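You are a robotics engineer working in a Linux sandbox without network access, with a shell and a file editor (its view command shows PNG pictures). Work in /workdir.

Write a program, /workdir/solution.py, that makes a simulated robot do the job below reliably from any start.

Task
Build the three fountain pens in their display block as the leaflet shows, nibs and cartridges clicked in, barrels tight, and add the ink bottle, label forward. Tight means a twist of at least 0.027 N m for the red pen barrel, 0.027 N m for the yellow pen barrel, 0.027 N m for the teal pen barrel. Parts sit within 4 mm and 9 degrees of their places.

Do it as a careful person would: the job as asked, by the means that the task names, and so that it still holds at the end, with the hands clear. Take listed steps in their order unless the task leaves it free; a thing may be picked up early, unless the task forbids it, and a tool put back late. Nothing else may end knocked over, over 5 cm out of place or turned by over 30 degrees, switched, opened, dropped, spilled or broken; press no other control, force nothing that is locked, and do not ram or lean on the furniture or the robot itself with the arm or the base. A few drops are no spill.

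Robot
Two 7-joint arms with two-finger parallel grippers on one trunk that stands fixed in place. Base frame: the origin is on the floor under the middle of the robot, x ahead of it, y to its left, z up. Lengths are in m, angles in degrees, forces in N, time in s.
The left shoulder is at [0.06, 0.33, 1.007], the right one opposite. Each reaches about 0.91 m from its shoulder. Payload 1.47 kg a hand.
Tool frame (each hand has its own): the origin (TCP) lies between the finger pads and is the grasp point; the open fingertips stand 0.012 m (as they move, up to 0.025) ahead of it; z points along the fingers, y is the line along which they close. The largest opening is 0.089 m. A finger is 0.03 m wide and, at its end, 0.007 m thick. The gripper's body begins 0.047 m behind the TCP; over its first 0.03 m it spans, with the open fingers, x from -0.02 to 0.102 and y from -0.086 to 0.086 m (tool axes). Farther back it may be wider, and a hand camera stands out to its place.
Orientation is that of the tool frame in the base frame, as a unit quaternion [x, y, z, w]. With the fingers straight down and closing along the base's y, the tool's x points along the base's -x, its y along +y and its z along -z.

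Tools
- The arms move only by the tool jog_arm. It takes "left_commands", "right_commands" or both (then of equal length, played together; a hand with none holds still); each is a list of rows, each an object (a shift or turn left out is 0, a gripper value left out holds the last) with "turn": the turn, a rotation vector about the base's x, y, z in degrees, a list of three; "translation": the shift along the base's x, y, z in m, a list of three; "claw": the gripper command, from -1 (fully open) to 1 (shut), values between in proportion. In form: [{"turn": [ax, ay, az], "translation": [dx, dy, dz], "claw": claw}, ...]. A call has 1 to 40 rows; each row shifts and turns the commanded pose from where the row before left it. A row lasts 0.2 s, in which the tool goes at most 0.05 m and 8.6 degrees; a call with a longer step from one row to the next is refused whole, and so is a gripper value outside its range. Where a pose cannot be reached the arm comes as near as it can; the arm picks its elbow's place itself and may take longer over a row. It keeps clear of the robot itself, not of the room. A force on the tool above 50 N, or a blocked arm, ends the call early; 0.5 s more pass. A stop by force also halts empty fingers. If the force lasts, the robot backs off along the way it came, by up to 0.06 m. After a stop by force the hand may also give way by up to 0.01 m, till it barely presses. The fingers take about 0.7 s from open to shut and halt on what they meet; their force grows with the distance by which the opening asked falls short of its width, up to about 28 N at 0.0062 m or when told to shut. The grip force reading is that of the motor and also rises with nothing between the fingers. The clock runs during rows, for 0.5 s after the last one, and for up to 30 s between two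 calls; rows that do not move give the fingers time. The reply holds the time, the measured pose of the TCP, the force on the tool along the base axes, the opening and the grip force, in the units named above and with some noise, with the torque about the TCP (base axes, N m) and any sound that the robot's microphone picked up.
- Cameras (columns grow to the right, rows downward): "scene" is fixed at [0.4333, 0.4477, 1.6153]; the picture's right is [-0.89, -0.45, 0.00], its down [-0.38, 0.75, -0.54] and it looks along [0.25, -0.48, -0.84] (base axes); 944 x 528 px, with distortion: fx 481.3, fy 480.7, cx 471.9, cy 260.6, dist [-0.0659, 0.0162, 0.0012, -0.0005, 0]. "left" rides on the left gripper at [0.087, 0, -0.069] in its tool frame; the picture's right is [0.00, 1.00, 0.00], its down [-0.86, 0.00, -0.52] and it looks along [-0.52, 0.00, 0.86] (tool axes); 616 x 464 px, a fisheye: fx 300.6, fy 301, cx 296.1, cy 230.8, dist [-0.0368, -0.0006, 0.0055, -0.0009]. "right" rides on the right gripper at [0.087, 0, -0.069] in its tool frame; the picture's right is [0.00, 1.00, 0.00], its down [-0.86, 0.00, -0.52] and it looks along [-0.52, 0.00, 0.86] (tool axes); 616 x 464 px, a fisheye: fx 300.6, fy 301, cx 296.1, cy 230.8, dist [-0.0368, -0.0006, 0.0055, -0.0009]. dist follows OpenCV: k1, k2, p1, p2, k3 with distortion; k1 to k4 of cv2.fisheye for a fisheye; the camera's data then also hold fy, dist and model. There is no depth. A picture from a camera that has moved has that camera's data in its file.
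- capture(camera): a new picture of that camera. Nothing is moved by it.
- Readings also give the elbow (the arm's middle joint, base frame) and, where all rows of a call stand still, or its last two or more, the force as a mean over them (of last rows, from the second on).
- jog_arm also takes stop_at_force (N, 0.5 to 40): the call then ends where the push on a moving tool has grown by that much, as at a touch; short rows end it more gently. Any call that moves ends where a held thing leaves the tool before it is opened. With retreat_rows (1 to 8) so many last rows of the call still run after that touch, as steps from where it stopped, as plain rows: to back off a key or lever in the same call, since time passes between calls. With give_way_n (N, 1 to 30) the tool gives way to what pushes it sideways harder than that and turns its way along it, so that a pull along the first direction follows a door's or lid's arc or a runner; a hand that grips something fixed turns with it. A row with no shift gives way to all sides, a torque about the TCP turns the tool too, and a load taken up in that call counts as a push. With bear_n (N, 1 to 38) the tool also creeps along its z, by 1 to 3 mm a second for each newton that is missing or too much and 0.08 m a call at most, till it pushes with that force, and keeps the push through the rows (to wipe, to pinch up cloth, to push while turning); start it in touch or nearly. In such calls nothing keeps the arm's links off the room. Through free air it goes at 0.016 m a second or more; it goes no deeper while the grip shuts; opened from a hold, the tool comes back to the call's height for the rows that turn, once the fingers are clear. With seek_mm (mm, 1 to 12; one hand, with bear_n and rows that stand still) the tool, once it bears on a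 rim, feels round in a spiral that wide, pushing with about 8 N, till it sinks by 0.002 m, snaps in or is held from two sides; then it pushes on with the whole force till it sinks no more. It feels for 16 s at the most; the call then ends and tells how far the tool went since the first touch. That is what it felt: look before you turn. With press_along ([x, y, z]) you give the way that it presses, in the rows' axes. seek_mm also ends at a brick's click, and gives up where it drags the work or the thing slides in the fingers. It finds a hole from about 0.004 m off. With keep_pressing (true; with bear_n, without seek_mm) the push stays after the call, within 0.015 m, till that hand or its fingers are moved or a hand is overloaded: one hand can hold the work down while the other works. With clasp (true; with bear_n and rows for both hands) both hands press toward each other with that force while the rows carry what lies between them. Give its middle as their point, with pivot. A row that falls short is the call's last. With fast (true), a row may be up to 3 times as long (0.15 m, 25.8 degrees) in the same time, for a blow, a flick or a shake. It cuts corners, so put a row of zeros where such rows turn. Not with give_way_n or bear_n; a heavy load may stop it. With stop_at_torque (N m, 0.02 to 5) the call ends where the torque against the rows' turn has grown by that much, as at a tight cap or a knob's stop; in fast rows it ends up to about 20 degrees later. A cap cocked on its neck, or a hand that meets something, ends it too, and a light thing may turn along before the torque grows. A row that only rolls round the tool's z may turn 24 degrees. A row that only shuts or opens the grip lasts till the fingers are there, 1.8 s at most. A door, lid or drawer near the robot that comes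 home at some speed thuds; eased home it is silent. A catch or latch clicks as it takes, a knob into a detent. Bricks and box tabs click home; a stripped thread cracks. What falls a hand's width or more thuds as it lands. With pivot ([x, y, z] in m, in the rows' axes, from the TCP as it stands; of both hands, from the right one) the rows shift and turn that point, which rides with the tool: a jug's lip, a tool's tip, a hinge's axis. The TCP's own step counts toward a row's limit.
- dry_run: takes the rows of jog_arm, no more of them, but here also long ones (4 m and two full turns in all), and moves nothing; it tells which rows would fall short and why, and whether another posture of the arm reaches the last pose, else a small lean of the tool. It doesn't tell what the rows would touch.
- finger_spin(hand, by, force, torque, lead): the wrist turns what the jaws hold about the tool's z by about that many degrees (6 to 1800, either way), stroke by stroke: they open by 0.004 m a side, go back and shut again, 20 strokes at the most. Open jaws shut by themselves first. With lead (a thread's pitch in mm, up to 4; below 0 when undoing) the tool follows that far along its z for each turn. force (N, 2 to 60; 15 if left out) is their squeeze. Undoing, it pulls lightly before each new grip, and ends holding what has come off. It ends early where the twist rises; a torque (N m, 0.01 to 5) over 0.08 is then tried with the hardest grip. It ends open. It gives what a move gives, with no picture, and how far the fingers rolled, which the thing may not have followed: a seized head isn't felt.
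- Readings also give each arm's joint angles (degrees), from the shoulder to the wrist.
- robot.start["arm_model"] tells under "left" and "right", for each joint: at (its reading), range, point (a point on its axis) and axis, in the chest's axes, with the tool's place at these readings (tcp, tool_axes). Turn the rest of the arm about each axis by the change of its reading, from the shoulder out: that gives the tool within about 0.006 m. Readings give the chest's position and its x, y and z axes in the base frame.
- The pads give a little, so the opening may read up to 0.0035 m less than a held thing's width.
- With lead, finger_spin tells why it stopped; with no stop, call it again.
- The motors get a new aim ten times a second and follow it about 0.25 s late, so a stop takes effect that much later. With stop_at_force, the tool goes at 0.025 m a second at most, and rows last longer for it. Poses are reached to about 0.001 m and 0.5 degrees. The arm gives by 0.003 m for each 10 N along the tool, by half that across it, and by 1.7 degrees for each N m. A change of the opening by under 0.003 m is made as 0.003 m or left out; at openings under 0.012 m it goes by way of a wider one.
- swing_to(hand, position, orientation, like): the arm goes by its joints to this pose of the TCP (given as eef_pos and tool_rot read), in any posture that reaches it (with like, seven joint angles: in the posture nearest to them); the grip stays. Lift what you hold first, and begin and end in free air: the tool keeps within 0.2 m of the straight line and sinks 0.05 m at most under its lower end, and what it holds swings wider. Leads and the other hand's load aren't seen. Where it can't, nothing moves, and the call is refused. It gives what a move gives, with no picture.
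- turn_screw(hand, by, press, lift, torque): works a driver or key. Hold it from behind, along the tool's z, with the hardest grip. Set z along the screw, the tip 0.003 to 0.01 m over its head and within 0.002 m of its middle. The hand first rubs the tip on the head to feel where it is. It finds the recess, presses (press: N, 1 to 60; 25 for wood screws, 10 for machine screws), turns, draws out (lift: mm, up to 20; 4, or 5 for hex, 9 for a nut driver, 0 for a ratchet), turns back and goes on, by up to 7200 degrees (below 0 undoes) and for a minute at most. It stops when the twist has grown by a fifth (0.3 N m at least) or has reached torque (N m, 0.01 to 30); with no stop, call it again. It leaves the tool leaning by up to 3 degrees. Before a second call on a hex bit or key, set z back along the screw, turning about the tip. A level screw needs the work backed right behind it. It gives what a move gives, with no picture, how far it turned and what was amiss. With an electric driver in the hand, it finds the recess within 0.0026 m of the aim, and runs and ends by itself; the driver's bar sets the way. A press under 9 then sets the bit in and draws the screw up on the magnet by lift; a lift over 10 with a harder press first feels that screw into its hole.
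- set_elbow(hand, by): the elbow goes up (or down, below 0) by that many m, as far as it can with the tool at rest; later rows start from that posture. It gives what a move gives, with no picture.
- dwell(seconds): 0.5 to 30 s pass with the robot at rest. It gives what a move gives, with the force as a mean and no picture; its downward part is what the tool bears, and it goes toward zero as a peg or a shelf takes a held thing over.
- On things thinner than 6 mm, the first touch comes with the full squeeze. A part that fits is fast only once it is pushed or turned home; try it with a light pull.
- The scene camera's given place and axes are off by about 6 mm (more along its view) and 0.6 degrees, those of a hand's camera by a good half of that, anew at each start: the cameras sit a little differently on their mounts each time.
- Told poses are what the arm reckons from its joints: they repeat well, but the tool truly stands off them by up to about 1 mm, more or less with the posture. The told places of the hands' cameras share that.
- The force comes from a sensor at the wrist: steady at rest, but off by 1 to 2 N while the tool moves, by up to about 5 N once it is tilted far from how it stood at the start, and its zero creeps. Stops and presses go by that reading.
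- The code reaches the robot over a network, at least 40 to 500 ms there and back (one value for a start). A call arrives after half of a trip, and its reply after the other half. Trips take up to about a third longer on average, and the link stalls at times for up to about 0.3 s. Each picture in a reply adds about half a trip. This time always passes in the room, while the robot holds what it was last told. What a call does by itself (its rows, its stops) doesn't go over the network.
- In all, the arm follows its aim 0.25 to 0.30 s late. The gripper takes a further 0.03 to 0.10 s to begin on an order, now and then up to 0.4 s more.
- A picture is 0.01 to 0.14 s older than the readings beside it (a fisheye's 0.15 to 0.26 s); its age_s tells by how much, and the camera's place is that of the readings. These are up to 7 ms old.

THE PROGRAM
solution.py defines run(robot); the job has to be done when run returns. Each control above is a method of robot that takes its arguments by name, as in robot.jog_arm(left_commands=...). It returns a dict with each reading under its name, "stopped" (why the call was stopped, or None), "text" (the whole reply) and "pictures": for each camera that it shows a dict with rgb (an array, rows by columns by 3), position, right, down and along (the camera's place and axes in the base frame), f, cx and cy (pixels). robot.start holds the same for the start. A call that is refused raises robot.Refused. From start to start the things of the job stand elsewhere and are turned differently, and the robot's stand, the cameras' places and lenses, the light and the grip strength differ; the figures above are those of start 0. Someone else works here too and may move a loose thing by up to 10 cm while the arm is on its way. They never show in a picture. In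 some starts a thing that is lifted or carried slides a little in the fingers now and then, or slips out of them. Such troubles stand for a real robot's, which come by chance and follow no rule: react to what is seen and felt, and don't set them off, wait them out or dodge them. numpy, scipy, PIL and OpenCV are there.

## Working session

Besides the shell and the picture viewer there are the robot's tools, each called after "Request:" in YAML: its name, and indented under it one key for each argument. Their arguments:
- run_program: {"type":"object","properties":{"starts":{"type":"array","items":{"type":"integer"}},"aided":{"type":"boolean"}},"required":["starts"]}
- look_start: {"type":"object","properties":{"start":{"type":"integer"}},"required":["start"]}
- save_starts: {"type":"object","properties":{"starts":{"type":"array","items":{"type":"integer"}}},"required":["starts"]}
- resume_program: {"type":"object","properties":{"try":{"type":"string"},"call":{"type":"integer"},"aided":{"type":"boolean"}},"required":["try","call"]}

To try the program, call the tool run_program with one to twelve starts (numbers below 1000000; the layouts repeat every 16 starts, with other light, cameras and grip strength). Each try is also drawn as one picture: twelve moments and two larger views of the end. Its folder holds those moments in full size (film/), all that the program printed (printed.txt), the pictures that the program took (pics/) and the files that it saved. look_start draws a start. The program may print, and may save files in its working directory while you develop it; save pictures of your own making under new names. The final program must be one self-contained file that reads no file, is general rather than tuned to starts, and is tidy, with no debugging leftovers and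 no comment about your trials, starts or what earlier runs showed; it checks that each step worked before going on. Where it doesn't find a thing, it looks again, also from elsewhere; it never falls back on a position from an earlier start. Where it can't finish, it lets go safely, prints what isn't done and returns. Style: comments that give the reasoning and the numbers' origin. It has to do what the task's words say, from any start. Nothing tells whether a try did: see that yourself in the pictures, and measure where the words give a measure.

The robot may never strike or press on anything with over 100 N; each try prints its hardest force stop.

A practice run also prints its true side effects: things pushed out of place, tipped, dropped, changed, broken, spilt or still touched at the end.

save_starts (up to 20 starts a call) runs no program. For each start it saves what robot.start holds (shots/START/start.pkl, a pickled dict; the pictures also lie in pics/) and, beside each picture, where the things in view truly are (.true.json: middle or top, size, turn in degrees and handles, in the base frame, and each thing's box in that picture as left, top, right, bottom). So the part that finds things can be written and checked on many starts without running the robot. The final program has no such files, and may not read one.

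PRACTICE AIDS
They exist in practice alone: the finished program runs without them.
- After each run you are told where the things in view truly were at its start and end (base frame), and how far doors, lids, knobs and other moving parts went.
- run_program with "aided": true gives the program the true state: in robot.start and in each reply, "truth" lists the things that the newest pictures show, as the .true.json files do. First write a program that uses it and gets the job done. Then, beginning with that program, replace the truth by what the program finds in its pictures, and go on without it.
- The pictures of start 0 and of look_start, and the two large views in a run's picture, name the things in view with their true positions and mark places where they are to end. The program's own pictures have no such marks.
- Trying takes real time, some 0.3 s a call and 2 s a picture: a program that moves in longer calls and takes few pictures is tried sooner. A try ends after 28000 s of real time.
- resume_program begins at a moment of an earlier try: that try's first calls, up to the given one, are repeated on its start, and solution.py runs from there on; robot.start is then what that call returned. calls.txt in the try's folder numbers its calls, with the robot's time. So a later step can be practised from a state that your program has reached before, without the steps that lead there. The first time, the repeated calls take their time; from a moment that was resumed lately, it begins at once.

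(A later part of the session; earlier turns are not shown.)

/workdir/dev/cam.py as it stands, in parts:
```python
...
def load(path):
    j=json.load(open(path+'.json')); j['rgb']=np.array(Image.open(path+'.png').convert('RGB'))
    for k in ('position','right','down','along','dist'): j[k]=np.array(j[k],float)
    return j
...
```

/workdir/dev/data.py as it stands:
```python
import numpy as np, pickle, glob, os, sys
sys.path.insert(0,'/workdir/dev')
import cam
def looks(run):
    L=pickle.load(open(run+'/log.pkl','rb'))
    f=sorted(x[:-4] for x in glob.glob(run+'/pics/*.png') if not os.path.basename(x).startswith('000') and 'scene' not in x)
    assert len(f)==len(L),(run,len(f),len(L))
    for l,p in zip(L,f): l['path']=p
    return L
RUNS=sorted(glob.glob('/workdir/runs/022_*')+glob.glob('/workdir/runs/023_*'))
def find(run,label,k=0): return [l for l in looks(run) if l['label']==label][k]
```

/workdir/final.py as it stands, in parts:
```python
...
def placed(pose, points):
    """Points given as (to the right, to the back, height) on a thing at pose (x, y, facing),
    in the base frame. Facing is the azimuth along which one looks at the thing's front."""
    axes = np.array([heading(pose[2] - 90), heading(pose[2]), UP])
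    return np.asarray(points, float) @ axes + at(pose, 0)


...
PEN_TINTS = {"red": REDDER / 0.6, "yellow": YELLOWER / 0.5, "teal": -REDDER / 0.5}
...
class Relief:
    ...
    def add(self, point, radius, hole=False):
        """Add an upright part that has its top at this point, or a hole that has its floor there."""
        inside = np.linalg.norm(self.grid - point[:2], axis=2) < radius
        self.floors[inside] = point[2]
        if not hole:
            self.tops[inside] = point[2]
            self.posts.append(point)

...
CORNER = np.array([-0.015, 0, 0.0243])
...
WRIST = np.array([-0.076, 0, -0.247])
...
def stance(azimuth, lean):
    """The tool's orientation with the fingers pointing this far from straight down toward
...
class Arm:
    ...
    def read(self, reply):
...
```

Request:
run_program:
  starts: [71,72,73,74]
  aided: true

```text
start 71: the program ran to its end; ended at 874 s after 526 calls; force stops 0; side effects: none; picture: runs/042_start71/film.png
truly, at the start (base frame, m): pen display block middle [0.777, -0.014, 0.756], turned -102.0 degrees; red pen cap middle [0.641, 0.163, 0.775], turned -90.0 degrees; yellow pen cap middle [0.641, 0.103, 0.775], turned -90.0 degrees; teal pen cap middle [0.641, 0.223, 0.775], turned -90.0 degrees; square ink bottle middle [0.6, -0.116, 0.77], turned -96.0 degrees; red nib unit middle [0.58, 0.103, 0.785], turned -90.0 degrees; red ink cartridge middle [0.716, -0.372, 0.769], turned -76.0 degrees; red pen barrel middle [0.76, -0.3, 0.785], turned -76.0 degrees; yellow nib unit middle [0.58, 0.223, 0.785], turned -90.0 degrees; yellow ink cartridge middle [0.702, -0.314, 0.769], turned -76.0 degrees; yellow pen barrel middle [0.775, -0.358, 0.785], turned -76.0 degrees; teal nib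 unit middle [0.58, 0.163, 0.785], turned -90.0 degrees; teal ink cartridge middle [0.687, -0.256, 0.769], turned -76.0 degrees; teal pen barrel middle [0.745, -0.241, 0.785], turned -76.0 degrees
truly, at the end (base frame, m): pen display block middle [0.777, -0.014, 0.756], turned -102.0 degrees; red pen cap middle [0.725, 0.075, 0.748], turned 32.0 degrees; yellow pen cap middle [0.729, -0.008, 0.75], turned 168.0 degrees; teal pen cap middle [0.769, -0.043, 0.781], turned -102.0 degrees; square ink bottle middle [0.76, -0.096, 0.78], turned -102.0 degrees; red nib unit middle [0.579, 0.103, 0.785], turned -90.0 degrees; red ink cartridge middle [0.717, -0.373, 0.769], turned -76.0 degrees; red pen barrel middle [0.759, -0.299, 0.785], turned -91.0 degrees; yellow nib unit middle [0.58, 0.223, 0.785], turned -90.0 degrees; yellow ink cartridge middle [0.702, -0.314, 0.769], turned -76.0 degrees; yellow pen barrel middle [0.775, -0.358, 0.785], turned -76.0 degrees; teal nib unit middle [0.77, -0.043, 0.808], turned -103.0 degrees; teal ink cartridge middle [0.77, -0.043, 0.836], turned -51.0 degrees; teal pen barrel middle [0.767, -0.266, 0.768], turned -143.0 degrees; pen parts rack middle [0.613, 0.162, 0.765], turned -90.0 degrees; pen parts rack middle [0.731, -0.307, 0.75], turned -76.0 degrees
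 Not done: yellow cap, red cap, yellow nib, red nib, red cartridge, yellow cartridge, red barrel, yel

start 72: the program ran to its end; ended at 3912 s after 2254 calls; force stops 0; side effects: none; picture: runs/042_start72/film.png
truly, at the start (base frame, m): pen display block middle [0.696, -0.015, 0.756], turned -66.0 degrees; red pen cap middle [0.691, 0.27, 0.775], turned -63.0 degrees; yellow pen cap middle [0.718, 0.216, 0.775], turned -63.0 degrees; teal pen cap middle [0.664, 0.323, 0.775], turned -63.0 degrees; square ink bottle middle [0.56, -0.081, 0.77], turned -45.0 degrees; red nib unit middle [0.663, 0.188, 0.785], turned -63.0 degrees; red ink cartridge middle [0.701, -0.354, 0.769], turned -113.0 degrees; red pen barrel middle [0.78, -0.322, 0.785], turned -113.0 degrees; yellow nib unit middle [0.609, 0.295, 0.785], turned -63.0 degrees; yellow ink cartridge middle [0.724, -0.298, 0.769], turned -113.0 degrees; yellow pen barrel middle [0.756, -0.377, 0.785], turned -113.0 degrees; teal nib unit middle [0.636, 0.242, 0.785], turned -63.0 degrees; teal ink cartridge middle [0.748, -0.243, 0.769], turned -113.0 degrees; teal pen barrel middle [0.803, -0.267, 0.785], turned -113.0 degrees; pen parts rack middle [0.665, 0.257, 0.765], turned -63.0 degrees
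truly, at the end (base frame, m): pen display block middle [0.695, -0.016, 0.756], turned -66.0 degrees; red pen cap middle [0.658, 0.066, 0.781], turned -65.0 degrees; yellow pen cap middle [0.681, 0.011, 0.781], turned -66.0 degrees; teal pen cap middle [0.695, -0.039, 0.791], turned 52.0 degrees; square ink bottle middle [0.73, -0.094, 0.78], turned -66.0 degrees; red nib unit middle [0.659, 0.067, 0.808], turned -88.0 degrees; red pen barrel middle [0.659, 0.067, 0.858], turned -78.0 degrees; yellow nib unit middle [0.661, 0.033, 0.779], turned -100.0 degrees; yellow ink cartridge middle [0.724, -0.298, 0.769], turned -113.0 degrees; yellow pen barrel middle [0.756, -0.377, 0.785], turned -113.0 degrees; teal nib unit middle [0.636, 0.242, 0.785], turned -63.0 degrees; teal ink cartridge middle [0.748, -0.243, 0.769], turned -113.0 degrees; teal pen barrel middle [0.803, -0.267, 0.785], turned -113.0 degrees; pen parts rack middle [0.665, 0.257, 0.765], turned -63.0 degrees; pen parts rack middle [0.752, -0.31, 0.75], turned -113.0 degrees
 Not done: teal cap, teal nib, yellow nib, yellow cartridge, teal cartridge, yellow barrel, teal barr

start 73: the program ran to its end; ended at 2796 s after 1432 calls; force stops 0; side effects: none; picture: runs/042_start73/film.png
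truly, at the start (base frame, m): pen display block middle [0.723, 0.003, 0.756], turned -78.0 degrees; red pen cap middle [0.71, 0.291, 0.775], turned -104.0 degrees; yellow pen cap middle [0.695, 0.233, 0.775], turned -104.0 degrees; teal pen cap middle [0.724, 0.35, 0.775], turned -104.0 degrees; square ink bottle middle [0.562, -0.156, 0.77], turned -38.0 degrees; red nib unit middle [0.636, 0.248, 0.785], turned -104.0 degrees; red ink cartridge middle [0.675, -0.321, 0.769], turned -88.0 degrees; red pen barrel middle [0.733, -0.259, 0.785], turned -88.0 degrees; yellow nib unit middle [0.664, 0.364, 0.785], turned -104.0 degrees; yellow ink cartridge middle [0.673, -0.261, 0.769], turned -88.0 degrees; yellow pen barrel middle [0.735, -0.319, 0.785], turned -88.0 degrees; teal nib unit middle [0.65, 0.306, 0.785], turned -104.0 degrees; teal ink cartridge middle [0.671, -0.201, 0.769], turned -88.0 degrees; teal pen barrel middle [0.731, -0.199, 0.785], turned -88.0 degrees; pen parts rack middle [0.703, -0.26, 0.75], turned -88.0 degrees
truly, at the end (base frame, m): pen display block middle [0.722, 0.003, 0.756], turned -78.0 degrees; red pen cap middle [0.702, 0.091, 0.781], turned -80.0 degrees; yellow pen cap middle [0.715, 0.032, 0.781], turned -77.0 degrees; teal pen cap middle [0.725, -0.02, 0.792], turned 29.0 degrees; square ink bottle middle [0.74, -0.079, 0.78], turned -78.0 degrees; red nib unit middle [0.703, 0.091, 0.808], turned -81.0 degrees; red pen barrel middle [0.703, 0.091, 0.858], turned -72.0 degrees; yellow nib unit middle [0.716, 0.032, 0.808], turned -76.0 degrees; yellow pen barrel middle [0.716, 0.032, 0.858], turned -44.0 degrees; teal nib unit middle [0.65, 0.306, 0.785], turned -104.0 degrees; teal ink cartridge middle [0.671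, -0.201, 0.769], turned -88.0 degrees; teal pen barrel middle [0.731, -0.199, 0.785], turned -88.0 degrees; pen parts rack middle [0.682, 0.298, 0.765], turned -104.0 degrees; pen parts rack middle [0.703, -0.26, 0.75], turned -88.0 degrees
 Not done: teal cap, teal nib, teal cartridge, teal barrel

start 74: the program ran to its end; ended at 2387 s after 1203 calls; force stops 0; side effects: none; picture: runs/042_start74/film.png
truly, at the start (base frame, m): pen display block middle [0.696, -0.012, 0.756], turned -97.0 degrees; red pen cap middle [0.646, 0.237, 0.775], turned -87.0 degrees; yellow pen cap middle [0.649, 0.177, 0.775], turned -87.0 degrees; teal pen cap middle [0.642, 0.296, 0.775], turned -87.0 degrees; square ink bottle middle [0.55, -0.202, 0.77], turned -77.0 degrees; red nib unit middle [0.588, 0.173, 0.785], turned -87.0 degrees; red ink cartridge middle [0.706, -0.311, 0.769], turned -105.0 degrees; red pen barrel middle [0.779, -0.269, 0.785], turned -105.0 degrees; yellow nib unit middle [0.58, 0.293, 0.785], turned -87.0 degrees; yellow ink cartridge middle [0.721, -0.254, 0.769], turned -105.0 degrees; yellow pen barrel middle [0.764, -0.327, 0.785], turned -105.0 degrees; teal nib unit middle [0.584, 0.233, 0.785], turned -87.0 degrees; teal ink cartridge middle [0.737, -0.196, 0.769], turned -105.0 degrees; teal pen barrel middle [0.795, -0.211, 0.785], turned -105.0 degrees; pen parts rack middle [0.75, -0.261, 0.75], turned -105.0 degrees
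truly, at the end (base frame, m): pen display block middle [0.696, -0.012, 0.756], turned -97.0 degrees; red pen cap middle [0.705, 0.078, 0.781], turned -98.0 degrees; yellow pen cap middle [0.698, 0.018, 0.781], turned -96.0 degrees; teal pen cap middle [0.642, -0.037, 0.748], turned -12.0 degrees; square ink bottle middle [0.686, -0.095, 0.78], turned -97.0 degrees; red nib unit middle [0.707, 0.078, 0.808], turned -100.0 degrees; red pen barrel middle [0.707, 0.078, 0.858], turned -74.0 degrees; yellow nib unit middle [0.7, 0.018, 0.808], turned -96.0 degrees; yellow pen barrel middle [0.7, 0.018, 0.858], turned -76.0 degrees; teal nib unit middle [0.584, 0.233, 0.785], turned -87.0 degrees; teal ink cartridge middle [0.733, -0.189, 0.769], turned -120.0 degrees; teal pen barrel middle [0.793, -0.207, 0.785], turned -105.0 degrees; pen parts rack middle [0.617, 0.235, 0.765], turned -87.0 degrees; pen parts rack middle [0.748, -0.257, 0.75], turned -105.0 degrees
 Not done: teal cap, teal nib, teal cartridge, teal barrel
```

```bash
cd /workdir; cat > dev/notes.sh <<'EOF'
#!/bin/sh
for r in "$@"; do echo "## $r"; grep -h '^NOTE' $r/log.txt | cut -c6-150 | sed 's/ add_part//; s/UNFINISHED/!!/' | uniq -c | sed 's/^ *1 //; s/^ *//'; done
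EOF
chmod +x dev/notes.sh; dev/notes.sh runs/042_start71 runs/042_start74 | cut -c1-130 | head -120
```

```text
## runs/042_start71
DROP yellow cap carry [0.712 0.048 0.875]
!! yellow cap the held thing left the tool
saw y cap 0.72 [ 0.728 -0.009  0.75 ] az -102 tilt 92 err [-1. -1.  0.] T 168.0 90
saw y cap 0.66 [ 0.726 -0.005  0.752] az 77 tilt 95 err [-3.  3.  2.] T 168.0 90
!! yellow cap there is no room for the fingers where it lies
saw y cap 0.66 [ 0.727 -0.006  0.754] az 76 tilt 97 err [-2.  2.  4.] T 168.0 90
!! yellow cap there is no room for the fingers where it lies
saw y cap 0.66 [ 0.726 -0.005  0.753] az 76 tilt 96 err [-3.  3.  3.] T 168.0 90
!! yellow cap there is no room for the fingers where it lies
saw y cap 0.67 [ 0.726 -0.007  0.751] az -100 tilt 96 err [-3.  1.  1.] T 168.0 90
!! yellow cap there is no room for the fingers where it lies
saw y cap 0.67 [ 0.726 -0.005  0.752] az 77 tilt 93 err [-3.  3.  2.] T 168.0 90
!! yellow cap there is no room for the fingers where it lies
FAILED yellow cap
DROP red cap carry [0.721 0.101 0.876]
!! red cap the held thing left the tool
saw r cap 0.77 [0.726 0.075 0.749] az -58 tilt 93 err [ 1. -0.  1.] T 32.0 90
!! red cap there is no room for the fingers where it lies
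saw r cap 0.78 [0.726 0.074 0.75 ] az -58 tilt 90 err [ 1. -1.  2.] T 32.0 90
!! red cap there is no room for the fingers where it lies
saw r cap 0.79 [0.726 0.075 0.749] az -59 tilt 88 err [ 1. -0.  1.] T 32.0 90
!! red cap there is no room for the fingers where it lies
saw r cap 0.79 [0.726 0.075 0.751] az -59 tilt 86 err [1. 0. 3.] T 32.0 90
grip l aside -5 lean 55 skew 0.58 up 140 hold 0.045 False
!! red cap the fingers met something on the way down
saw r cap 0.79 [0.726 0.075 0.75 ] az -59 tilt 91 err [ 1. -0.  2.] T 32.0 90
!! red cap there is no room for the fingers where it lies
FAILED red cap
DROP teal cartridge lift [ 0.688 -0.255  0.803]
!! teal cartridge the held thing left the tool
saw t cartridge 0.74 [ 0.688 -0.255  0.768] az 160 tilt 0 err [ 1.  1. -1.] T -66.0 0
RECOVERED teal cartridge in slot
DROP teal barrel carry [ 0.746 -0.24   0.963]
!! teal barrel the held thing left the tool
saw t barrel 0.71 [ 0.75  -0.263  0.782] az -80 tilt 44 err [-0.  2. -1.] T -79.0 50
grip r aside -65 lean 50 skew 0.28 up 91 hold 0.048 False
!! teal barrel it was not between the fingers
saw t barrel 0.73 [ 0.766 -0.264  0.767] az -52 tilt 89 err [-1.  2. -1.] T -143.0 90
!! teal barrel there is no room for the fingers where it lies
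saw t barrel 0.74 [ 0.767 -0.264  0.767] az -51 tilt 89 err [-0.  2. -1.] T -143.0 90
!! teal barrel there is no room for the fingers where it lies
saw t barrel 0.73 [ 0.766 -0.264  0.767] az -51 tilt 88 err [-1.  2. -1.] T -143.0 90
!! teal barrel there is no room for the fingers where it lies
saw t barrel 0.76 [ 0.767 -0.264  0.768] az -52 tilt 89 err [-0.  2. -0.] T -143.0 90
!! teal barrel there is no room for the fingers where it lies
FAILED teal barrel
## runs/042_start74
DROP teal cap carry [0.642 0.26  0.876]
!! teal cap the held thing left the tool
saw t cap 0.78 [0.732 0.366 0.748] az -30 tilt 88 err [ 3.  0. -0.] T 61.0 90
saw t cap 0.82 [0.731 0.366 0.748] az -29 tilt 89 err [ 2. -0. -0.] T 61.0 90
grip l aside -35 lean 35 skew 0.01 up 124 hold 0.046 False
saw t cap 0.82 [0.596 0.383 0.75 ] az -25 tilt 91 err [ 1. -1.  2.] T 65.0 90
grip l aside -30 lean -25 skew 0.04 up 66 hold 0.036 True
saw t cap 0.75 [ 0.693 -0.041  0.782] az -168 tilt 1 err [0. 0. 1.] T 128.0 0
RECOVERED teal cap in pen
clip teal None T -135 0.781
clip teal None T -144 0.791
clip teal None T -180 0.792
clip teal None T 139 0.781
clip teal None T 134 0.781
clip teal None T 117 0.794
!! teal cap the fingers met something on the way down
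saw t cap 0.64 [ 0.692 -0.035  0.792] az 101 tilt 14 err [ 0.  2. -0.] T 27.0 15
grip l aside -45 lean 45 skew 0.01 up 30 hold 0.046 True
saw t cap 0.59 [ 0.689 -0.039  0.794] az 164 tilt 13 err [-0.  1.  1.] T 74.0 12
grip l aside 15 lean 45 skew 0.00 up 31 hold 0.046 True
saw t cap 0.74 [ 0.693 -0.041  0.781] az 150 tilt 0 err [ 0.  1. -0.] T 41.0 0
RECOVERED teal cap in pen
clip teal None T 138 0.781
clip teal None T 137 0.781
clip teal None T 134 0.789
!! teal cap it is not in its socket
saw t cap 0.75 [ 0.693 -0.041  0.781] az -12 tilt 0 err [-0.  1. -0.] T 42.0 0
RECOVERED teal cap in pen
clip teal None T 139 0.781
2   clip teal None T 137 0.781
clip teal None T 139 0.781
2   clip teal None T 137 0.781
clip teal None T 135 0.781
clip teal None T 113 0.794
3   clip teal None T 131 0.791
!! teal cap it is not in its socket
saw t cap 0.80 [ 0.702 -0.035  0.791] az 33 tilt 30 err [ 0.  2. -0.] T 34.0 30
grip l aside 50 lean 35 skew 0.12 up 64 hold 0.046 True
!! teal cap stopped in row 13 (left hand): the held thing left the tool; the commanded pose is now the measured one
!! teal cap it slipped from the fingers
saw t cap 0.69 [ 0.64  -0.035  0.749] az -102 tilt 90 err [-1.  2.  1.] T -13.0 90
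saw t cap 0.72 [ 0.64  -0.035  0.75 ] az -103 tilt 91 err [-1.  2.  2.] T -13.0 90
!! teal cap there is no room for the fingers where it lies
FAILED teal cap
clip yellow -1 T 0 0.781
clip red 7 T 2 0.781
DROP red cartridge carry [ 0.704 -0.311  0.854]
!! red cartridge the held thing left the tool
saw r cartridge 0.71 [ 0.706 -0.31   0.77 ] az 144 tilt 2 err [1. 1. 1.] T -102.0 3
RECOVERED red cartridge in slot
DROP red barrel carry [ 0.714 -0.135  0.962]
!! red barrel the held thing left the tool
saw r barrel 0.55 [ 0.744 -0.18   0.8  ] az 110 tilt 15 err [ 4.  2. -0.] T -81.0 19
saw r barrel 0.57 [ 0.744 -0.179  0.801] az 113 tilt 11 err [4. 3. 1.] T -81.0 19
grip r aside 0 lean 35 skew 0.20 up 32 hold 0.048 True
saw r barrel 0.71 [ 0.776 -0.267  0.77 ] az -174 tilt 92 err [-5.  0.  2.] T -84.0 90
grip r aside 0 lean 50 skew 0.01 up 317 hold 0.048 False
saw r barrel 0.77 [ 0.589 -0.263  0.748] az 96 tilt 87 err [0. 0. 0.] T 6.0 90
grip r aside -85 lean 30 skew 0.03 up -57 hold 0.048 False
saw r barrel 0.79 [ 0.591 -0.291  0.747] az -87 tilt 89 err [ 2.  1. -1.] T -178.0 90
grip r aside -95 lean -20 skew 0.02 up 69 hold 0.030 True
saw r barrel 0.65 [ 0.778 -0.264  0.784] az -173 tilt 2 err [ 1.  1. -1.] T -99.0 0
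RECOVERED red barrel in slot
```

```bash
cd /workdir; grep -E 'turn_cap|NOTE   clip|seat[ /]' runs/042_start74/log.txt | grep -v -E 'sight|go_home|LOC|stand_off' | sed 's/add_part\///; s/ M \[[^]]*\]//; s/ q \[[^]]*\]//' | cut -c1-200 | sed -n 1,75p
```

```text
seat/release/_play2 r 297.6 p [ 0.6292 -0.0645  0.8399] foot 0.8399 e [ 0.  -0.2  0. ] F [-0.4, -0.1, 0.0] g 0.0238 0.0  
NOTE   clip teal None T -135 0.781
seat/face_pen/release/_play2 r 308.7 p [ 0.5549 -0.3004  0.9951] foot 0.9951 e [-0.1 -0.2  0.1] F [-0.4, 0.0, 0.4] g 0.0284 0.0  
seat/_play2 r 314.0 p [ 0.6935 -0.0409  0.8342] foot 0.8342 e [ 0.2 -0.3  0.2] F [-0.2, 0.3, 0.4] g 0.0284 0.1  
seat/feel/_play2 r 315.7 p [ 0.6932 -0.0414  0.8166] foot 0.8166 e [-0.3 -0.6 -0.4] F [-0.5, 0.2, 0.1] g 0.0284 0.1  
seat/_play2 r 316.8 p [ 0.6931 -0.0408  0.8168] foot 0.8168 e [-0.3 -0.1 -0.2] F [-0.3, 0.0, 0.4] g 0.0089 0.0  
seat/release/_play2 r 317.9 p [ 0.6932 -0.0407  0.8169] foot 0.8169 e [-0.2  0.  -0.1] F [-0.2, 0.0, 0.4] g 0.0281 0.0  
seat/turn_cap/_play2 r 319.1 p [ 0.6931 -0.0406  0.8171] foot 0.8171 e [-0.3  0.1  0.1] F [-0.8, 0.5, 0.0] g 0.0281 0.0  
seat/turn_cap/feel/_play2 r 320.8 p [ 0.6932 -0.0408  0.7998] foot 0.7998 e [-0.1 -0.1 -0.2] F [-0.5, 0.2, 0.1] g 0.0281 0.0  
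seat/turn_cap/_play2 r 321.9 p [ 0.6932 -0.0408  0.8   ] foot 0.8000 e [-0.1 -0.1 -0. ] F [-0.3, 0.2, 0.2] g 0.0168 6.8  
seat/turn_cap/_play2 r 326.4 p [ 0.6933 -0.0412  0.812 ] foot 0.8120 e [-0.1 -0.6  1.5] F [-0.1, -0.9, 2.8] g 0.0165 5.8  
seat/turn_cap/release/_play2 r 327.5 p [ 0.6932 -0.0411  0.81  ] foot 0.8100 e [-0.2 -0.5 -0.5] F [-0.4, 0.2, 0.3] g 0.0281 0.0  
NOTE   clip teal None T -144 0.791
seat/face_pen/release/_play2 r 342.7 p [ 0.5551 -0.2993  0.995 ] foot 0.9950 e [ 0.2  0.6 -0.1] F [-0.5, 0.0, 0.3] g 0.0281 0.0  
seat/_play2 r 348.1 p [ 0.6936 -0.041   0.8344] foot 0.8344 e [0.4 0.2 0.4] F [-0.1, 0.5, 0.2] g 0.0281 0.0  
seat/feel/_play2 r 349.8 p [ 0.6931 -0.0407  0.8171] foot 0.8171 e [-0.2  0.4  0.1] F [-0.4, 0.1, 0.4] g 0.0281 0.0  
seat/_play2 r 351.0 p [ 0.693  -0.0407  0.8172] foot 0.8172 e [-0.3  0.4  0.2] F [-0.6, 0.1, 0.4] g 0.0079 0.1  
seat/release/_play2 r 352.1 p [ 0.693  -0.0407  0.8172] foot 0.8172 e [-0.3  0.4  0.2] F [-0.5, 0.2, 0.3] g 0.0281 0.0  
seat/turn_cap/_play2 r 354.0 p [ 0.6929 -0.0396  0.8159] foot 0.8159 e [-0.4  1.6 -1.1] F [-0.3, 0.2, 0.1] g 0.0281 0.0  
seat/turn_cap/feel/_play2 r 356.5 p [ 0.693 -0.041  0.8  ] foot 0.8000 e [-0.2 -0.3  0. ] F [-0.2, 0.3, 0.2] g 0.0281 0.0  
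seat/turn_cap/_play2 r 357.6 p [ 0.6939 -0.0412  0.8001] foot 0.8001 e [ 0.7 -0.5  0.1] F [-0.5, 0.4, 0.4] g 0.0168 4.9  
seat/turn_cap/_play2 r 362.2 p [ 0.6938 -0.0415  0.8112] foot 0.8112 e [ 0.6 -0.4  0.7] F [0.0, 0.0, 0.0] g 0.0165 4.8  
seat/turn_cap/release/_play2 r 363.3 p [ 0.6937 -0.0413  0.811 ] foot 0.8110 e [ 0.5 -0.2  0.5] F [-0.3, 0.0, 0.2] g 0.0281 0.0  
NOTE   clip teal None T -180 0.792
seat/face_pen/release/_play2 r 378.7 p [ 0.5542 -0.3004  0.995 ] foot 0.9950 e [-0.6 -0.2  0. ] F [-0.3, 0.2, 0.1] g 0.0281 0.1  
seat/_play2 r 384.2 p [ 0.694  -0.0408  0.834 ] foot 0.8340 e [0.4 0.  0. ] F [-0.3, 0.3, 0.2] g 0.0281 0.1  
seat/feel/_play2 r 385.9 p [ 0.6935 -0.0405  0.8168] foot 0.8168 e [-0.3  0.3 -0.2] F [-0.3, 0.4, 0.1] g 0.0281 0.1  
seat/_play2 r 387.0 p [ 0.6935 -0.0405  0.817 ] foot 0.8170 e [-0.3  0.3  0. ] F [-0.4, 0.1, 0.3] g 0.0083 0.1  
seat/release/_play2 r 388.1 p [ 0.6935 -0.0406  0.817 ] foot 0.8170 e [-0.3  0.2  0. ] F [-0.2, 0.2, 0.3] g 0.0284 0.0  
seat/turn_cap/_play2 r 390.1 p [ 0.6931 -0.0394  0.8165] foot 0.8165 e [-0.7  1.4 -0.5] F [-0.5, 0.3, 0.2] g 0.0284 0.1  
seat/turn_cap/feel/_play2 r 392.6 p [ 0.6934 -0.0402  0.8006] foot 0.8006 e [-0.2  0.2  0.6] F [-0.3, 0.4, 0.1] g 0.0284 0.1  
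seat/turn_cap/_play2 r 393.7 p [ 0.6939 -0.0409  0.8004] foot 0.8004 e [ 0.4 -0.5  0.4] F [-0.1, -0.3, 0.3] g 0.0168 4.8  
seat/turn_cap/_play2 r 398.2 p [ 0.6943 -0.0413  0.8103] foot 0.8103 e [ 0.6 -0.5 -0.2] F [-0.2, 0.3, 0.2] g 0.0165 3.7  
seat/turn_cap/release/_play2 r 399.3 p [ 0.6943 -0.0414  0.8102] foot 0.8102 e [ 0.6 -0.6 -0.3] F [-0.1, 0.3, 0.2] g 0.0281 0.0  
NOTE   clip teal None T 139 0.781
seat/face_pen/release/_play2 r 413.1 p [ 0.5544 -0.3003  0.9943] foot 0.9943 e [-0.4 -0.2 -0.4] F [-0.5, 0.3, 0.3] g 0.0281 0.1  
seat/_play2 r 418.4 p [ 0.6933 -0.0405  0.8343] foot 0.8343 e [ 0.1 -0.2  0.3] F [-0.3, 0.4, 0.2] g 0.0281 0.1  
seat/feel/_play2 r 420.1 p [ 0.6933 -0.0407  0.8168] foot 0.8168 e [ 0.  -0.4 -0.2] F [-0.3, 0.2, 0.2] g 0.0281 0.0  
seat/_play2 r 421.2 p [ 0.6933 -0.0406  0.8168] foot 0.8168 e [ 0.  -0.3 -0.2] F [-0.5, 0.4, 0.2] g 0.0079 0.1  
seat/release/_play2 r 422.3 p [ 0.6933 -0.0406  0.8168] foot 0.8168 e [ 0.  -0.3 -0.2] F [-0.2, 0.3, 0.3] g 0.0281 0.0  
seat/turn_cap/_play2 r 424.2 p [ 0.6928 -0.0396  0.8158] foot 0.8158 e [-0.4  0.8 -1.2] F [-0.4, 0.3, 0.3] g 0.0281 0.0  
seat/turn_cap/feel/_play2 r 426.8 p [ 0.6929 -0.0402  0.8007] foot 0.8007 e [-0.2 -0.1  0.7] F [-0.4, 0.2, 0.2] g 0.0281 0.0  
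seat/turn_cap/_play2 r 427.9 p [ 0.6929 -0.0405  0.8005] foot 0.8005 e [-0.2 -0.4  0.5] F [-0.3, 0.0, 0.0] g 0.0168 5.4  
seat/turn_cap/_play2 r 432.6 p [ 0.6928 -0.0409  0.8109] foot 0.8109 e [-0.4 -0.7  0.4] F [-0.3, -0.4, 1.5] g 0.0168 7.5  
seat/turn_cap/release/_play2 r 433.7 p [ 0.6926 -0.041   0.8107] foot 0.8107 e [-0.6 -0.8  0.2] F [-0.4, 0.0, 0.4] g 0.0284 0.1  
NOTE   clip teal None T 134 0.781
seat/face_pen/release/_play2 r 447.3 p [ 0.555  -0.3002  0.9953] foot 0.9953 e [-0.  -0.2  0.2] F [-0.3, 0.2, 0.1] g 0.0284 0.0  
seat/_play2 r 452.7 p [ 0.6931 -0.0412  0.8343] foot 0.8343 e [-0.1 -0.2  0.3] F [-0.3, -0.2, 0.1] g 0.0284 0.1  
seat/feel/_play2 r 454.5 p [ 0.6935 -0.0416  0.8169] foot 0.8169 e [ 0.3 -0.5 -0.1] F [-0.3, 0.1, 0.1] g 0.0284 0.0  
seat/_play2 r 455.6 p [ 0.6935 -0.0416  0.817 ] foot 0.8170 e [ 0.3 -0.5  0. ] F [-0.3, 0.0, 0.2] g 0.0089 0.2  
seat/release/_play2 r 456.7 p [ 0.6935 -0.0416  0.817 ] foot 0.8170 e [ 0.3 -0.5  0. ] F [-0.3, 0.2, 0.2] g 0.0281 0.0  
seat/turn_cap/_play2 r 458.8 p [ 0.6935 -0.0421  0.8167] foot 0.8167 e [ 0.3 -1.  -0.3] F [-0.4, 0.3, 0.2] g 0.0281 0.1  
seat/turn_cap/feel/_play2 r 461.3 p [ 0.6933 -0.0409  0.7998] foot 0.7998 e [ 0.   0.5 -0.2] F [-0.3, 0.2, 0.2] g 0.0281 0.1  
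seat/turn_cap/_play2 r 462.5 p [ 0.6933 -0.041   0.7998] foot 0.7998 e [ 0.   0.4 -0.2] F [-0.3, 0.4, 0.1] g 0.0168 7.3  
seat/turn_cap/_play2 r 467.0 p [ 0.694  -0.0406  0.8126] foot 0.8126 e [0.8 0.5 2.1] F [-0.1, 0.6, 3.3] g 0.0165 5.9  
seat/turn_cap/release/_play2 r 468.1 p [ 0.6932 -0.041   0.8105] foot 0.8105 e [-0.  0.  0.] F [-0.3, 0.2, 0.2] g 0.0284 0.1  
NOTE   clip teal None T 117 0.794
seat/face_pen/release/_play2 r 483.3 p [ 0.5552 -0.3     0.9953] foot 0.9953 e [0.  0.  0.1] F [-0.4, 0.1, 0.2] g 0.0284 0.1  
seat/_play2 r 488.8 p [ 0.694  -0.0413  0.8343] foot 0.8343 e [0.1 0.3 0.3] F [-0.2, 0.2, 0.1] g 0.0284 0.0  
seat/feel/_play2 r 490.8 p [ 0.6942 -0.0401  0.8228] foot 0.8228 e [0.3 1.4 5.8] F [-0.6, 0.6, 1.4] g 0.0284 1.0 STOP 
seat/release/_play2 r 673.0 p [ 0.6362 -0.0676  0.8402] foot 0.8402 e [-0.2 -0.3  0.1] F [-0.7, 0.3, 0.3] g 0.0231 0.2  
NOTE   clip teal None T 138 0.781
seat/face_pen/release/_play2 r 685.0 p [ 0.5552 -0.2994  0.9952] foot 0.9952 e [0.2 0.4 0.4] F [-0.6, 0.3, 0.1] g 0.0284 0.1  
seat/_play2 r 691.2 p [ 0.6944 -0.0417  0.8347] foot 0.8347 e [ 0.4 -0.8  0.7] F [-0.4, 0.6, 0.3] g 0.0284 0.0  
seat/feel/_play2 r 692.9 p [ 0.6943 -0.0414  0.8175] foot 0.8175 e [ 0.2 -0.3  0.5] F [-0.3, 0.5, 0.1] g 0.0284 0.1  
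seat/_play2 r 694.2 p [ 0.6941 -0.0414  0.8173] foot 0.8173 e [-0.  -0.3  0.3] F [-0.4, 0.3, 0.4] g 0.0089 0.1  
seat/release/_play2 r 695.3 p [ 0.6941 -0.0415  0.8173] foot 0.8173 e [-0.  -0.4  0.3] F [-0.4, 0.4, 0.4] g 0.0281 0.0  
seat/turn_cap/_play2 r 697.2 p [ 0.6937 -0.04    0.8169] foot 0.8169 e [-0.4  1.1 -0.1] F [-0.6, 0.4, 0.2] g 0.0281 0.0  
seat/turn_cap/feel/_play2 r 699.8 p [ 0.6936 -0.0406  0.8003] foot 0.8003 e [-0.4  0.2  0.3] F [-0.7, 0.4, 0.3] g 0.0281 0.0  
seat/turn_cap/_play2 r 700.9 p [ 0.6936 -0.0409  0.8   ] foot 0.8000 e [-0.4 -0.1  0. ] F [-0.6, 0.3, 0.3] g 0.0168 6.7  
seat/turn_cap/_play2 r 705.4 p [ 0.6936 -0.0406  0.8122] foot 0.8122 e [-0.4  0.3  1.7] F [-0.5, 0.3, 2.9] g 0.0168 7.3  
seat/turn_cap/release/_play2 r 706.5 p [ 0.6941 -0.0406  0.8101] foot 0.8101 e [ 0.1  0.3 -0.4] F [-0.4, 0.4, 0.2] g 0.0277 0.1  
NOTE   clip teal None T 137 0.781
seat/face_pen/release/_play2 r 720.4 p [ 0.5552 -0.3002  0.9947] foot 0.9947 e [ 0.1 -0.1 -0.2] F [-0.6, 0.4, 0.3] g 0.0277 0.2  
seat/_play2 r 725.7 p [ 0.6937 -0.0411  0.8343] foot 0.8343 e [ 0.1 -0.3  0.3] F [-0.6, 0.2, 0.3] g 0.0277 0.3  
```

```bash
cd /workdir; dev/notes.sh runs/042_start72 runs/042_start73 | grep -v '^saw' | cut -c1-110 | tr '\n' ';' | sed 's/clip teal/ct/g; s/the held thing left the tool/left/g' | fold -w 4000
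```

```text
## runs/042_start72;DROP teal cap carry [0.645 0.034 0.876];!! teal cap left;grip r aside 35 lean 35 skew 0.02 up -54 hold 0.046 False;grip l aside -95 lean -20 skew 0.02 up 68 hold 0.035 True;grip l aside -14 lean 40 skew 0.00 up 32 hold 0.046 True;grip l aside -15 lean 45 skew 0.01 up 30 hold 0.046 True;grip l aside -25 lean 40 skew 0.00 up 31 hold 0.046 True;RECOVERED teal cap in pen;ct None T 137 0.781;ct None T 136 0.781;3   ct None T 138 0.781;ct None T 137 0.781;ct None T 136 0.781;ct None T 138 0.781;ct None T 133 0.789;!! teal cap it is not in its socket;RECOVERED teal cap in pen;ct None T 135 0.781;ct None T 137 0.781;3   ct None T 134 0.781;ct None T 139 0.781;ct None T 137 0.781;ct None T 139 0.789;ct None T 133 0.789;ct None T 111 0.793;!! teal cap the fingers met something on the way down;grip l aside 20 lean 60 skew 0.01 up 32 hold 0.046 True;grip l aside -19 lean 45 skew 0.00 up 29 hold 0.046 True;grip l aside -10 lean 55 skew 0.02 up 33 hold 0.046 True;RECOVERED teal cap in pen;ct None T 138 0.781;ct None T 134 0.781;ct None T 133 0.789;ct None T 139 0.781;ct None T 136 0.781;ct None T 135 0.781;ct None T 138 0.789;ct None T 134 0.785;ct None T 138 0.781;ct None T 134 0.781;ct None T 137 0.781;ct None T 136 0.781;ct None T 137 0.781;ct None T 136 0.781;!! teal cap its clip does not drop into the notch;grip l aside 50 lean 40 skew 0.02 up 29 hold 0.046 True;grip l aside -20 lean 45 skew 0.00 up 33 hold 0.046 True;grip l aside -10 lean 45 skew 0.00 up 29 hold 0.046 True;RECOVERED teal cap in pen;ct None T 135 0.781;2   ct None T 138 0.781;ct None T 136 0.781;2   ct None T 138 0.781;ct None T 139 0.781;ct None T 137 0.781;ct None T 138 0.781;ct None T 133 0.789;ct None T 112 0.791;!! teal cap it is not in its socket;!! teal cap there is no room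 for the fingers where it lies;FAILED teal cap;DROP yellow cap peck [0.683 0.012 0.826];!! yellow cap it slipped from the fingers;RECOVERED yellow cap in pen;clip yellow 3 T 2 0.781;DROP yellow nib hover [0.684 0.011 0.852];!! yellow nib left;!! yellow nib there is no room for the fingers where it lies;!! yellow nib there is no room for the fingers where it lies;!! yellow nib there is no room for the fingers where it lies;!! yellow nib there is no room for the fingers where it lies;!! yellow nib there is no room for the fingers where it lies;FAILED yellow nib;DROP red nib carry [0.663 0.187 0.878];!! red nib left;RECOVERED red nib in slot;DROP red cartridge hover [0.66  0.069 0.865];!! red cartridge left;grip l aside -75 lean -5 skew 0.02 up 262 hold 0.074 False;!! red cartridge there is no free spot to lay it down;grip l aside -80 lean -5 skew 0.00 up 260 hold 0.074 False;!! red cartridge there is no free spot to lay it down;grip l aside -75 lean -5 skew 0.12 up -91 hold 0.074 False;grip r aside 114 lean -25 skew 0.04 up 61 hold 0.017 True;RECOVERED red cartridge in slot;## runs/042_start73;DROP teal cap carry [0.723 0.35  0.877];!! teal cap left;grip l aside 10 lean 35 skew 0.00 up 54 hold 0.046 True;grip l aside -24 lean 35 skew 0.02 up 121 hold 0.046 False;grip l aside 95 lean -20 skew 0.00 up 68 hold 0.035 True;grip l aside 20 lean 35 skew 0.01 up 51 hold 0.046 True;grip l aside 0 lean 35 skew 0.03 up 37 hold 0.046 True;RECOVERED teal cap in pen;ct None T -44 0.788;ct None T -77 0.794;!! teal cap the fingers met something on the way down;grip l aside -40 lean 35 skew 0.03 up 50 hold 0.046 True;RECOVERED teal cap in pen;ct None T -45 0.781;ct None T -80 0.795;ct None T -135 0.781;ct None T -144 0.791;ct None T -179 0.792;ct None T 148 0.791;ct None T 120 0.792;ct None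 T 107 0.792;!! teal cap it is not in its socket;!! teal cap there is no room for the fingers where it lies;!! teal cap there is no room for the fingers where it lies;grip l aside -50 lean 60 skew 0.57 up 60 hold 0.046 False;grip l aside 120 lean -20 skew 0.03 up 69 hold 0.035 True;grip l aside 10 lean 40 skew 0.01 up 29 hold 0.046 True;grip l aside 15 lean 40 skew 0.00 up 30 hold 0.046 True;RECOVERED teal 
cap in pen;ct None T 135 0.781;ct None T 105 0.794;!! teal cap the fingers met something on the way down;FAILED teal cap;clip yellow -11 T -2 0.781;clip red 2 T 1 0.781;DROP yellow cartridge carry [ 0.644 -0.008  0.903];!! yellow cartridge left;grip l aside -50 lean 30 skew 0.01 up 296 hold 0.028 False;grip r aside 90 lean -25 skew 0.03 up 67 hold 0.016 True;RECOVERED yellow cartridge in slot;DROP yellow barrel carry [ 0.734 -0.32   0.907];!! yellow barrel left;grip r aside 0 lean 35 skew 0.02 up 56 hold 0.048 True;grip r aside -5 lean 25 skew 0.03 up -33 hold 0.044 False;grip r aside -75 lean -20 skew 0.03 up 68 hold 0.030 True;RECOVERED yellow barrel in slot;
```

```bash
cd /workdir; cat > dev/t23.py <<'EOF'
exec(open('/workdir/dev/sv.py').read())
import types
seen=set()
for r in sorted(glob.glob('/workdir/runs/04[012]*')):
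    for l in pickle.load(open(r+'/log.pkl','rb')):
        T=l['truth']
        for c in PEN_TINTS:
            t=T.get(c+' pen cap')
            for n,rad in (('rackL',0.08),('pen display block',0.1)):
                if t and n in T and t['tilt']<40 and np.hypot(*(np.array(t['centre'])-T[n]['centre'])[:2])<rad:
                    d=round((t['yaw']-T[n]['yaw']+180)%360-180)
                    if abs(d)>9 or t['tilt']>5: seen.add((n[:5],d,t['tilt'],t['centre'][2]))
for n in ('rackL','pen d'): print(n,[s[1:] for s in sorted(seen) if s[0]==n and (n=='rackL' or s[2]<4)])
import json
arm=types.SimpleNamespace()
def half(p,side,lean,lim):
    sh=np.array([0.06,0.33*side,1.007]);b=np.degrees(np.arctan2(p[1]-sh[1],p[0]-sh[0]))
    return max([h for h in range(0,120) if np.linalg.norm(p+stance(b+h,lean).apply(WRIST-CORNER)-sh)<lim]+[0])
done=set()
for r in sorted(glob.glob('/workdir/runs/03[27]*')+glob.glob('/workdir/runs/04*')):
    k=int(r.split('start')[-1])%16
    if k in done: continue
    done.add(k);T=pickle.load(open(r+'/log.pkl','rb'))[-1]['truth'];b=T['pen display block'];pose=(*b['centre'][:2],b['yaw']+90)
    K=T['rackL'];kp=(*K['centre'][:2],K['yaw']+90)
    print(k,np.round(pose,2),[[half(p,1 if p[1]>0 else -1,60,lim) for p in [placed(pose,(u,0,0.8)) for u in (-.09,-.03,.03)]] for lim in (0.63,0.645)],'left',[half(placed(pose,(u,0,0.8)),1,60,0.63) for u in (-.09,-.03,.03)],'rack',[half(placed(kp,(u,0.03,0.8)),1,55,0.63) for u in (-.06,0,.06)])
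EOF
python3 dev/t23.py
```

```text
rackL [(-20, 28, 0.78), (-20, 29, 0.78), (-10, 0, 0.793), (16, 15, 0.781), (17, 15, 0.781), (18, 27, 0.78)]
pen d [(-135, 0, 0.781), (-45, 0, 0.781), (82, 1, 0.835), (89, 3, 0.834), (90, 3, 0.834), (97, 3, 0.833), (109, 1, 0.832), (109, 1, 0.834), (115, 3, 0.834), (117, 2, 0.832), (118, 2, 0.832), (133, 1, 0.789), (134, 0, 0.781), (134, 1, 0.789), (134, 2, 0.835), (135, 0, 0.781), (136, 0, 0.781), (137, 0, 0.781), (138, 0, 0.781), (139, 0, 0.781), (156, 2, 0.834), (163, 1, 0.835), (170, 1, 0.834), (172, 1, 0.836)]
1 [ 0.79 -0.01 12.  ] [[49, 42, 41], [53, 45, 44]] left [49, 42, 32] rack [82, 84, 84]
3 [ 0.74  0.   27.  ] [[64, 55, 49], [67, 58, 52]] left [64, 55, 44] rack [75, 68, 60]
4 [ 0.7   0.02 -6.  ] [[65, 61, 58], [68, 65, 62]] left [65, 61, 57] rack [72, 72, 71]
6 [  0.77  -0.02 -23.  ] [[41, 42, 50], [45, 45, 54]] left [41, 42, 41] rack [76, 76, 73]
7 [  0.78  -0.01 -12.  ] [[44, 42, 47], [48, 45, 50]] left [44, 42, 38] rack [84, 81, 77]
8 [ 0.7  -0.02 24.  ] [[70, 61, 59], [73, 64, 62]] left [70, 61, 51] rack [81, 75, 68]
9 [ 0.72  0.   12.  ] [[63, 56, 54], [67, 60, 57]] left [63, 56, 49] rack [68, 71, 73]
10 [ 0.7  -0.01 -7.  ] [[62, 58, 62], [65, 62, 65]] left [62, 58, 54] rack [85, 83, 80]
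11 [ 0.75 -0.02 -3.  ] [[53, 48, 52], [56, 52, 55]] left [53, 48, 43] rack [68, 64, 59]
12 [ 0.7  -0.01 26.  ] [[70, 61, 57], [74, 64, 61]] left [70, 61, 51] rack [60, 60, 58]
13 [ 0.71 -0.02  5.  ] [[62, 56, 58], [66, 60, 61]] left [62, 56, 50] rack [78, 71, 64]
15 [ 0.76 -0.01 26.  ] [[58, 49, 45], [62, 52, 49]] left [58, 49, 38] rack [88, 87, 84]
0 [ 0.78  0.01 -4.  ] [[49, 45, 44], [52, 49, 48]] left [49, 45, 40] rack [68, 71, 72]
2 [ 0.69 -0.   21.  ] [[71, 63, 59], [75, 66, 63]] left [71, 63, 54] rack [64, 65, 66]
5 [  0.79   0.   -12.  ] [[42, 40, 42], [46, 44, 46]] left [42, 40, 37] rack [91, 84, 77]
```

```bash
cd /workdir; cat dev/x3.py | head -50; grep -h -E 'left the tool|slipped' runs/03[2-9]*/log.txt | grep -v NOTE | cut -c1-150 | head -20;  grep -H -E 'NOTE UNF.*(left the tool|slipped)' runs/03[2-7]*/log.txt | cut -c1-200
```

```text
# ---- drop every part somewhere on its way and look at it (data for the finder)
import zlib
SHOW=0
def _run(robot):
    rng=np.random.default_rng(zlib.crc32(robot.start['pictures']['left']['rgb'].tobytes()))
    job=Job(robot)
    for arm in (job.left,job.right): arm.swing_home()
    for rack in (SteppedRack,FlatRack): job.attempt(rack.name,job.survey,rack)
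    job.attempt('b',job.find,job.right,Bottle)
    gone=set()
    def drop(part,colour):
        arm,slot=job.take_arm(job.owners[part.rack]),job.slots[part,colour]
        pick,place,lean=job.plan_grip(arm,part,slot,socket_of(colour))
        arm.release(0.03);job.sight(arm,part.rack,slot,pick,lean,0.85,part.clear);pose=job.poses[part.rack]
        take(arm,at(placed(pose,slot),part.foot),stance(pose[2]+pick,lean),part.pinch,part.length,part.width)
        arm.move(arm.rows(arm.aim+0.03*UP,step=0.012));gone.add((part,colour))
        rows=[];mv=arm.move;arm.move=lambda r,exact=True:rows.extend(r)
        hover=part.entry+0.008+arm.hold;aim=placed(job.poses[Block],socket_of(colour));az=job.poses[Block][2]+place
        arm.stand_off(aim,az,lean,max(hover,0.85),part.clear);rows+=PAUSE;arm.over(at(aim,hover),stance(az,lean));del arm.move
        n=rng.integers(1,len(rows)-1);rows=[dict(r) for r in rows[:n+2]];rows[n].update(claw(max(0.013,arm.gap+0.005))[0])
        arm.play(rows);arm.aim_here();arm.hold=0;p=arm.point;arm.release(0.03);arm.go_home()
        for a,thing in ((job.left,SteppedRack),(job.right,FlatRack)):
            if a is job.nearer_arm(p): job.find(a,thing)
        t=TR[colour+' '+TN[part.name]];target=np.array(t['centre'])+rng.normal(0,0.015,3)
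        arm=job.nearer_arm(target);spot=np.clip(at(target,0.76),(0.58,-0.42,0),(0.88,0.42,1))
        for aside,lean in ((-45,45),(0,45),(45,45),(0,20)):
            job.take_arm(arm);arm.stand_off(spot,arm.bearing(spot)+aside,lean,part.clear+0.01,0);v=arm.look()
            if aside==0 and lean==45:
                for thing in (Block,SteppedRack if arm is job.left else FlatRack): job.locate(v,thing)
        LOG[-1]['stray']=dict(part=part.name,colour=colour,poses={k.__name__:v.copy() for k,v in job.poses.items()},added=[],gone=[(a.name,c) for a,c in gone],slots={(a.name,c):v for (a,c),v in job.slots.items()},result=None,lost=p)
        note('LANDED',colour,part.name,p.round(3),TR[colour+' '+TN[part.name]]['centre'],TR[colour+' '+TN[part.name]]['tilt'])
    for part in PARTS:
        for colour in Block.sockets:
            STEP[0]=colour+' '+part.name
            try: drop(part,colour)
            except Unfinished:
                job.arm.aim_here();job.arm.release(0.04);job.arm.go_home()
    job.arm.go_home();print('end')
add_part/insert/sight/stand_off r 483.7 p [0.6989 0.0369 0.903 ] foot 0.8757 e [ 1.1 -0.8 38.7] F [0.0, 0.5, 0.1] M [-0.07, -0.03, -0.01] g 0.0 22.6 q
red cartridge: stopped in row 4 (right hand): the held thing left the tool; the commanded pose is now the measured one
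add_bottle/go_home r 661.3 p [ 0.5526 -0.0857  0.9942] foot 0.9680 e [ -2.4 214.3  -0.8] F [-0.4, -0.1, -0.5] M [0.04, -0.07, -0.06] g 0.0 23.0 q [ -3
ink bottle: it slipped from the fingers
add_part/insert/seat_cap/peck l 182.7 p [0.7279 0.0321 0.8228] foot 0.7765 e [ 0.3  0.3 -0.5] F [-0.6, 0.1, -0.6] M [-0.04, -0.12, 0.0] g 0.0 22.6 q [
yellow cap: stopped in row 3 (left hand): the held thing left the tool; the commanded pose is now the measured one
add_part/insert/sight/stand_off r 310.6 p [ 0.7167 -0.0361  0.9028] foot 0.8746 e [ -2.6 -32.6  37.6] F [0.2, 0.2, -0.1] M [-0.02, 0.03, 0.0] g 0.0 21
yellow cartridge: stopped in row 13 (right hand): the held thing left the tool; the commanded pose is now the measured one
add_part/insert/sight/stand_off r 358.7 p [ 0.7097 -0.0584  0.9024] foot 0.8752 e [ 1.  -2.5 38.2] F [0.5, -0.6, 0.1] M [0.05, 0.06, 0.02] g 0.0 22.8 
teal cartridge: stopped in row 11 (right hand): the held thing left the tool; the commanded pose is now the measured one
add_part/insert/seat_cap/peck l 363.6 p [0.7765 0.006  0.8308] foot 0.7774 e [-0.3  2.   0. ] F [-0.7, -0.2, -0.5] M [0.02, -0.13, 0.03] g 0.0 23.2 q 
yellow cap: stopped in row 3 (left hand): the held thing left the tool; the commanded pose is now the measured one
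runs/032_start49/log.txt:NOTE UNFINISHED red cartridge add_part stopped in row 4 (right hand): the held thing left the tool; the commanded pose is now the measured one
runs/032_start56/log.txt:NOTE UNFINISHED ink bottle add_bottle stopped in row 9 (right hand): the held thing left the tool; the commanded pose is now the measured one
runs/032_start56/log.txt:NOTE UNFINISHED ink bottle add_bottle it slipped from the fingers
runs/037_start67/log.txt:NOTE UNFINISHED yellow cap add_part stopped in row 3 (left hand): the held thing left the tool; the commanded pose is now the measured one
runs/037_start69/log.txt:NOTE UNFINISHED yellow cartridge add_part stopped in row 13 (right hand): the held thing left the tool; the commanded pose is now the measured one
runs/037_start69/log.txt:NOTE UNFINISHED teal cartridge add_part stopped in row 11 (right hand): the held thing left the tool; the commanded pose is now the measured one
runs/037_start70/log.txt:NOTE UNFINISHED yellow cap add_part stopped in row 3 (left hand): the held thing left the tool; the commanded pose is now the measured one
```

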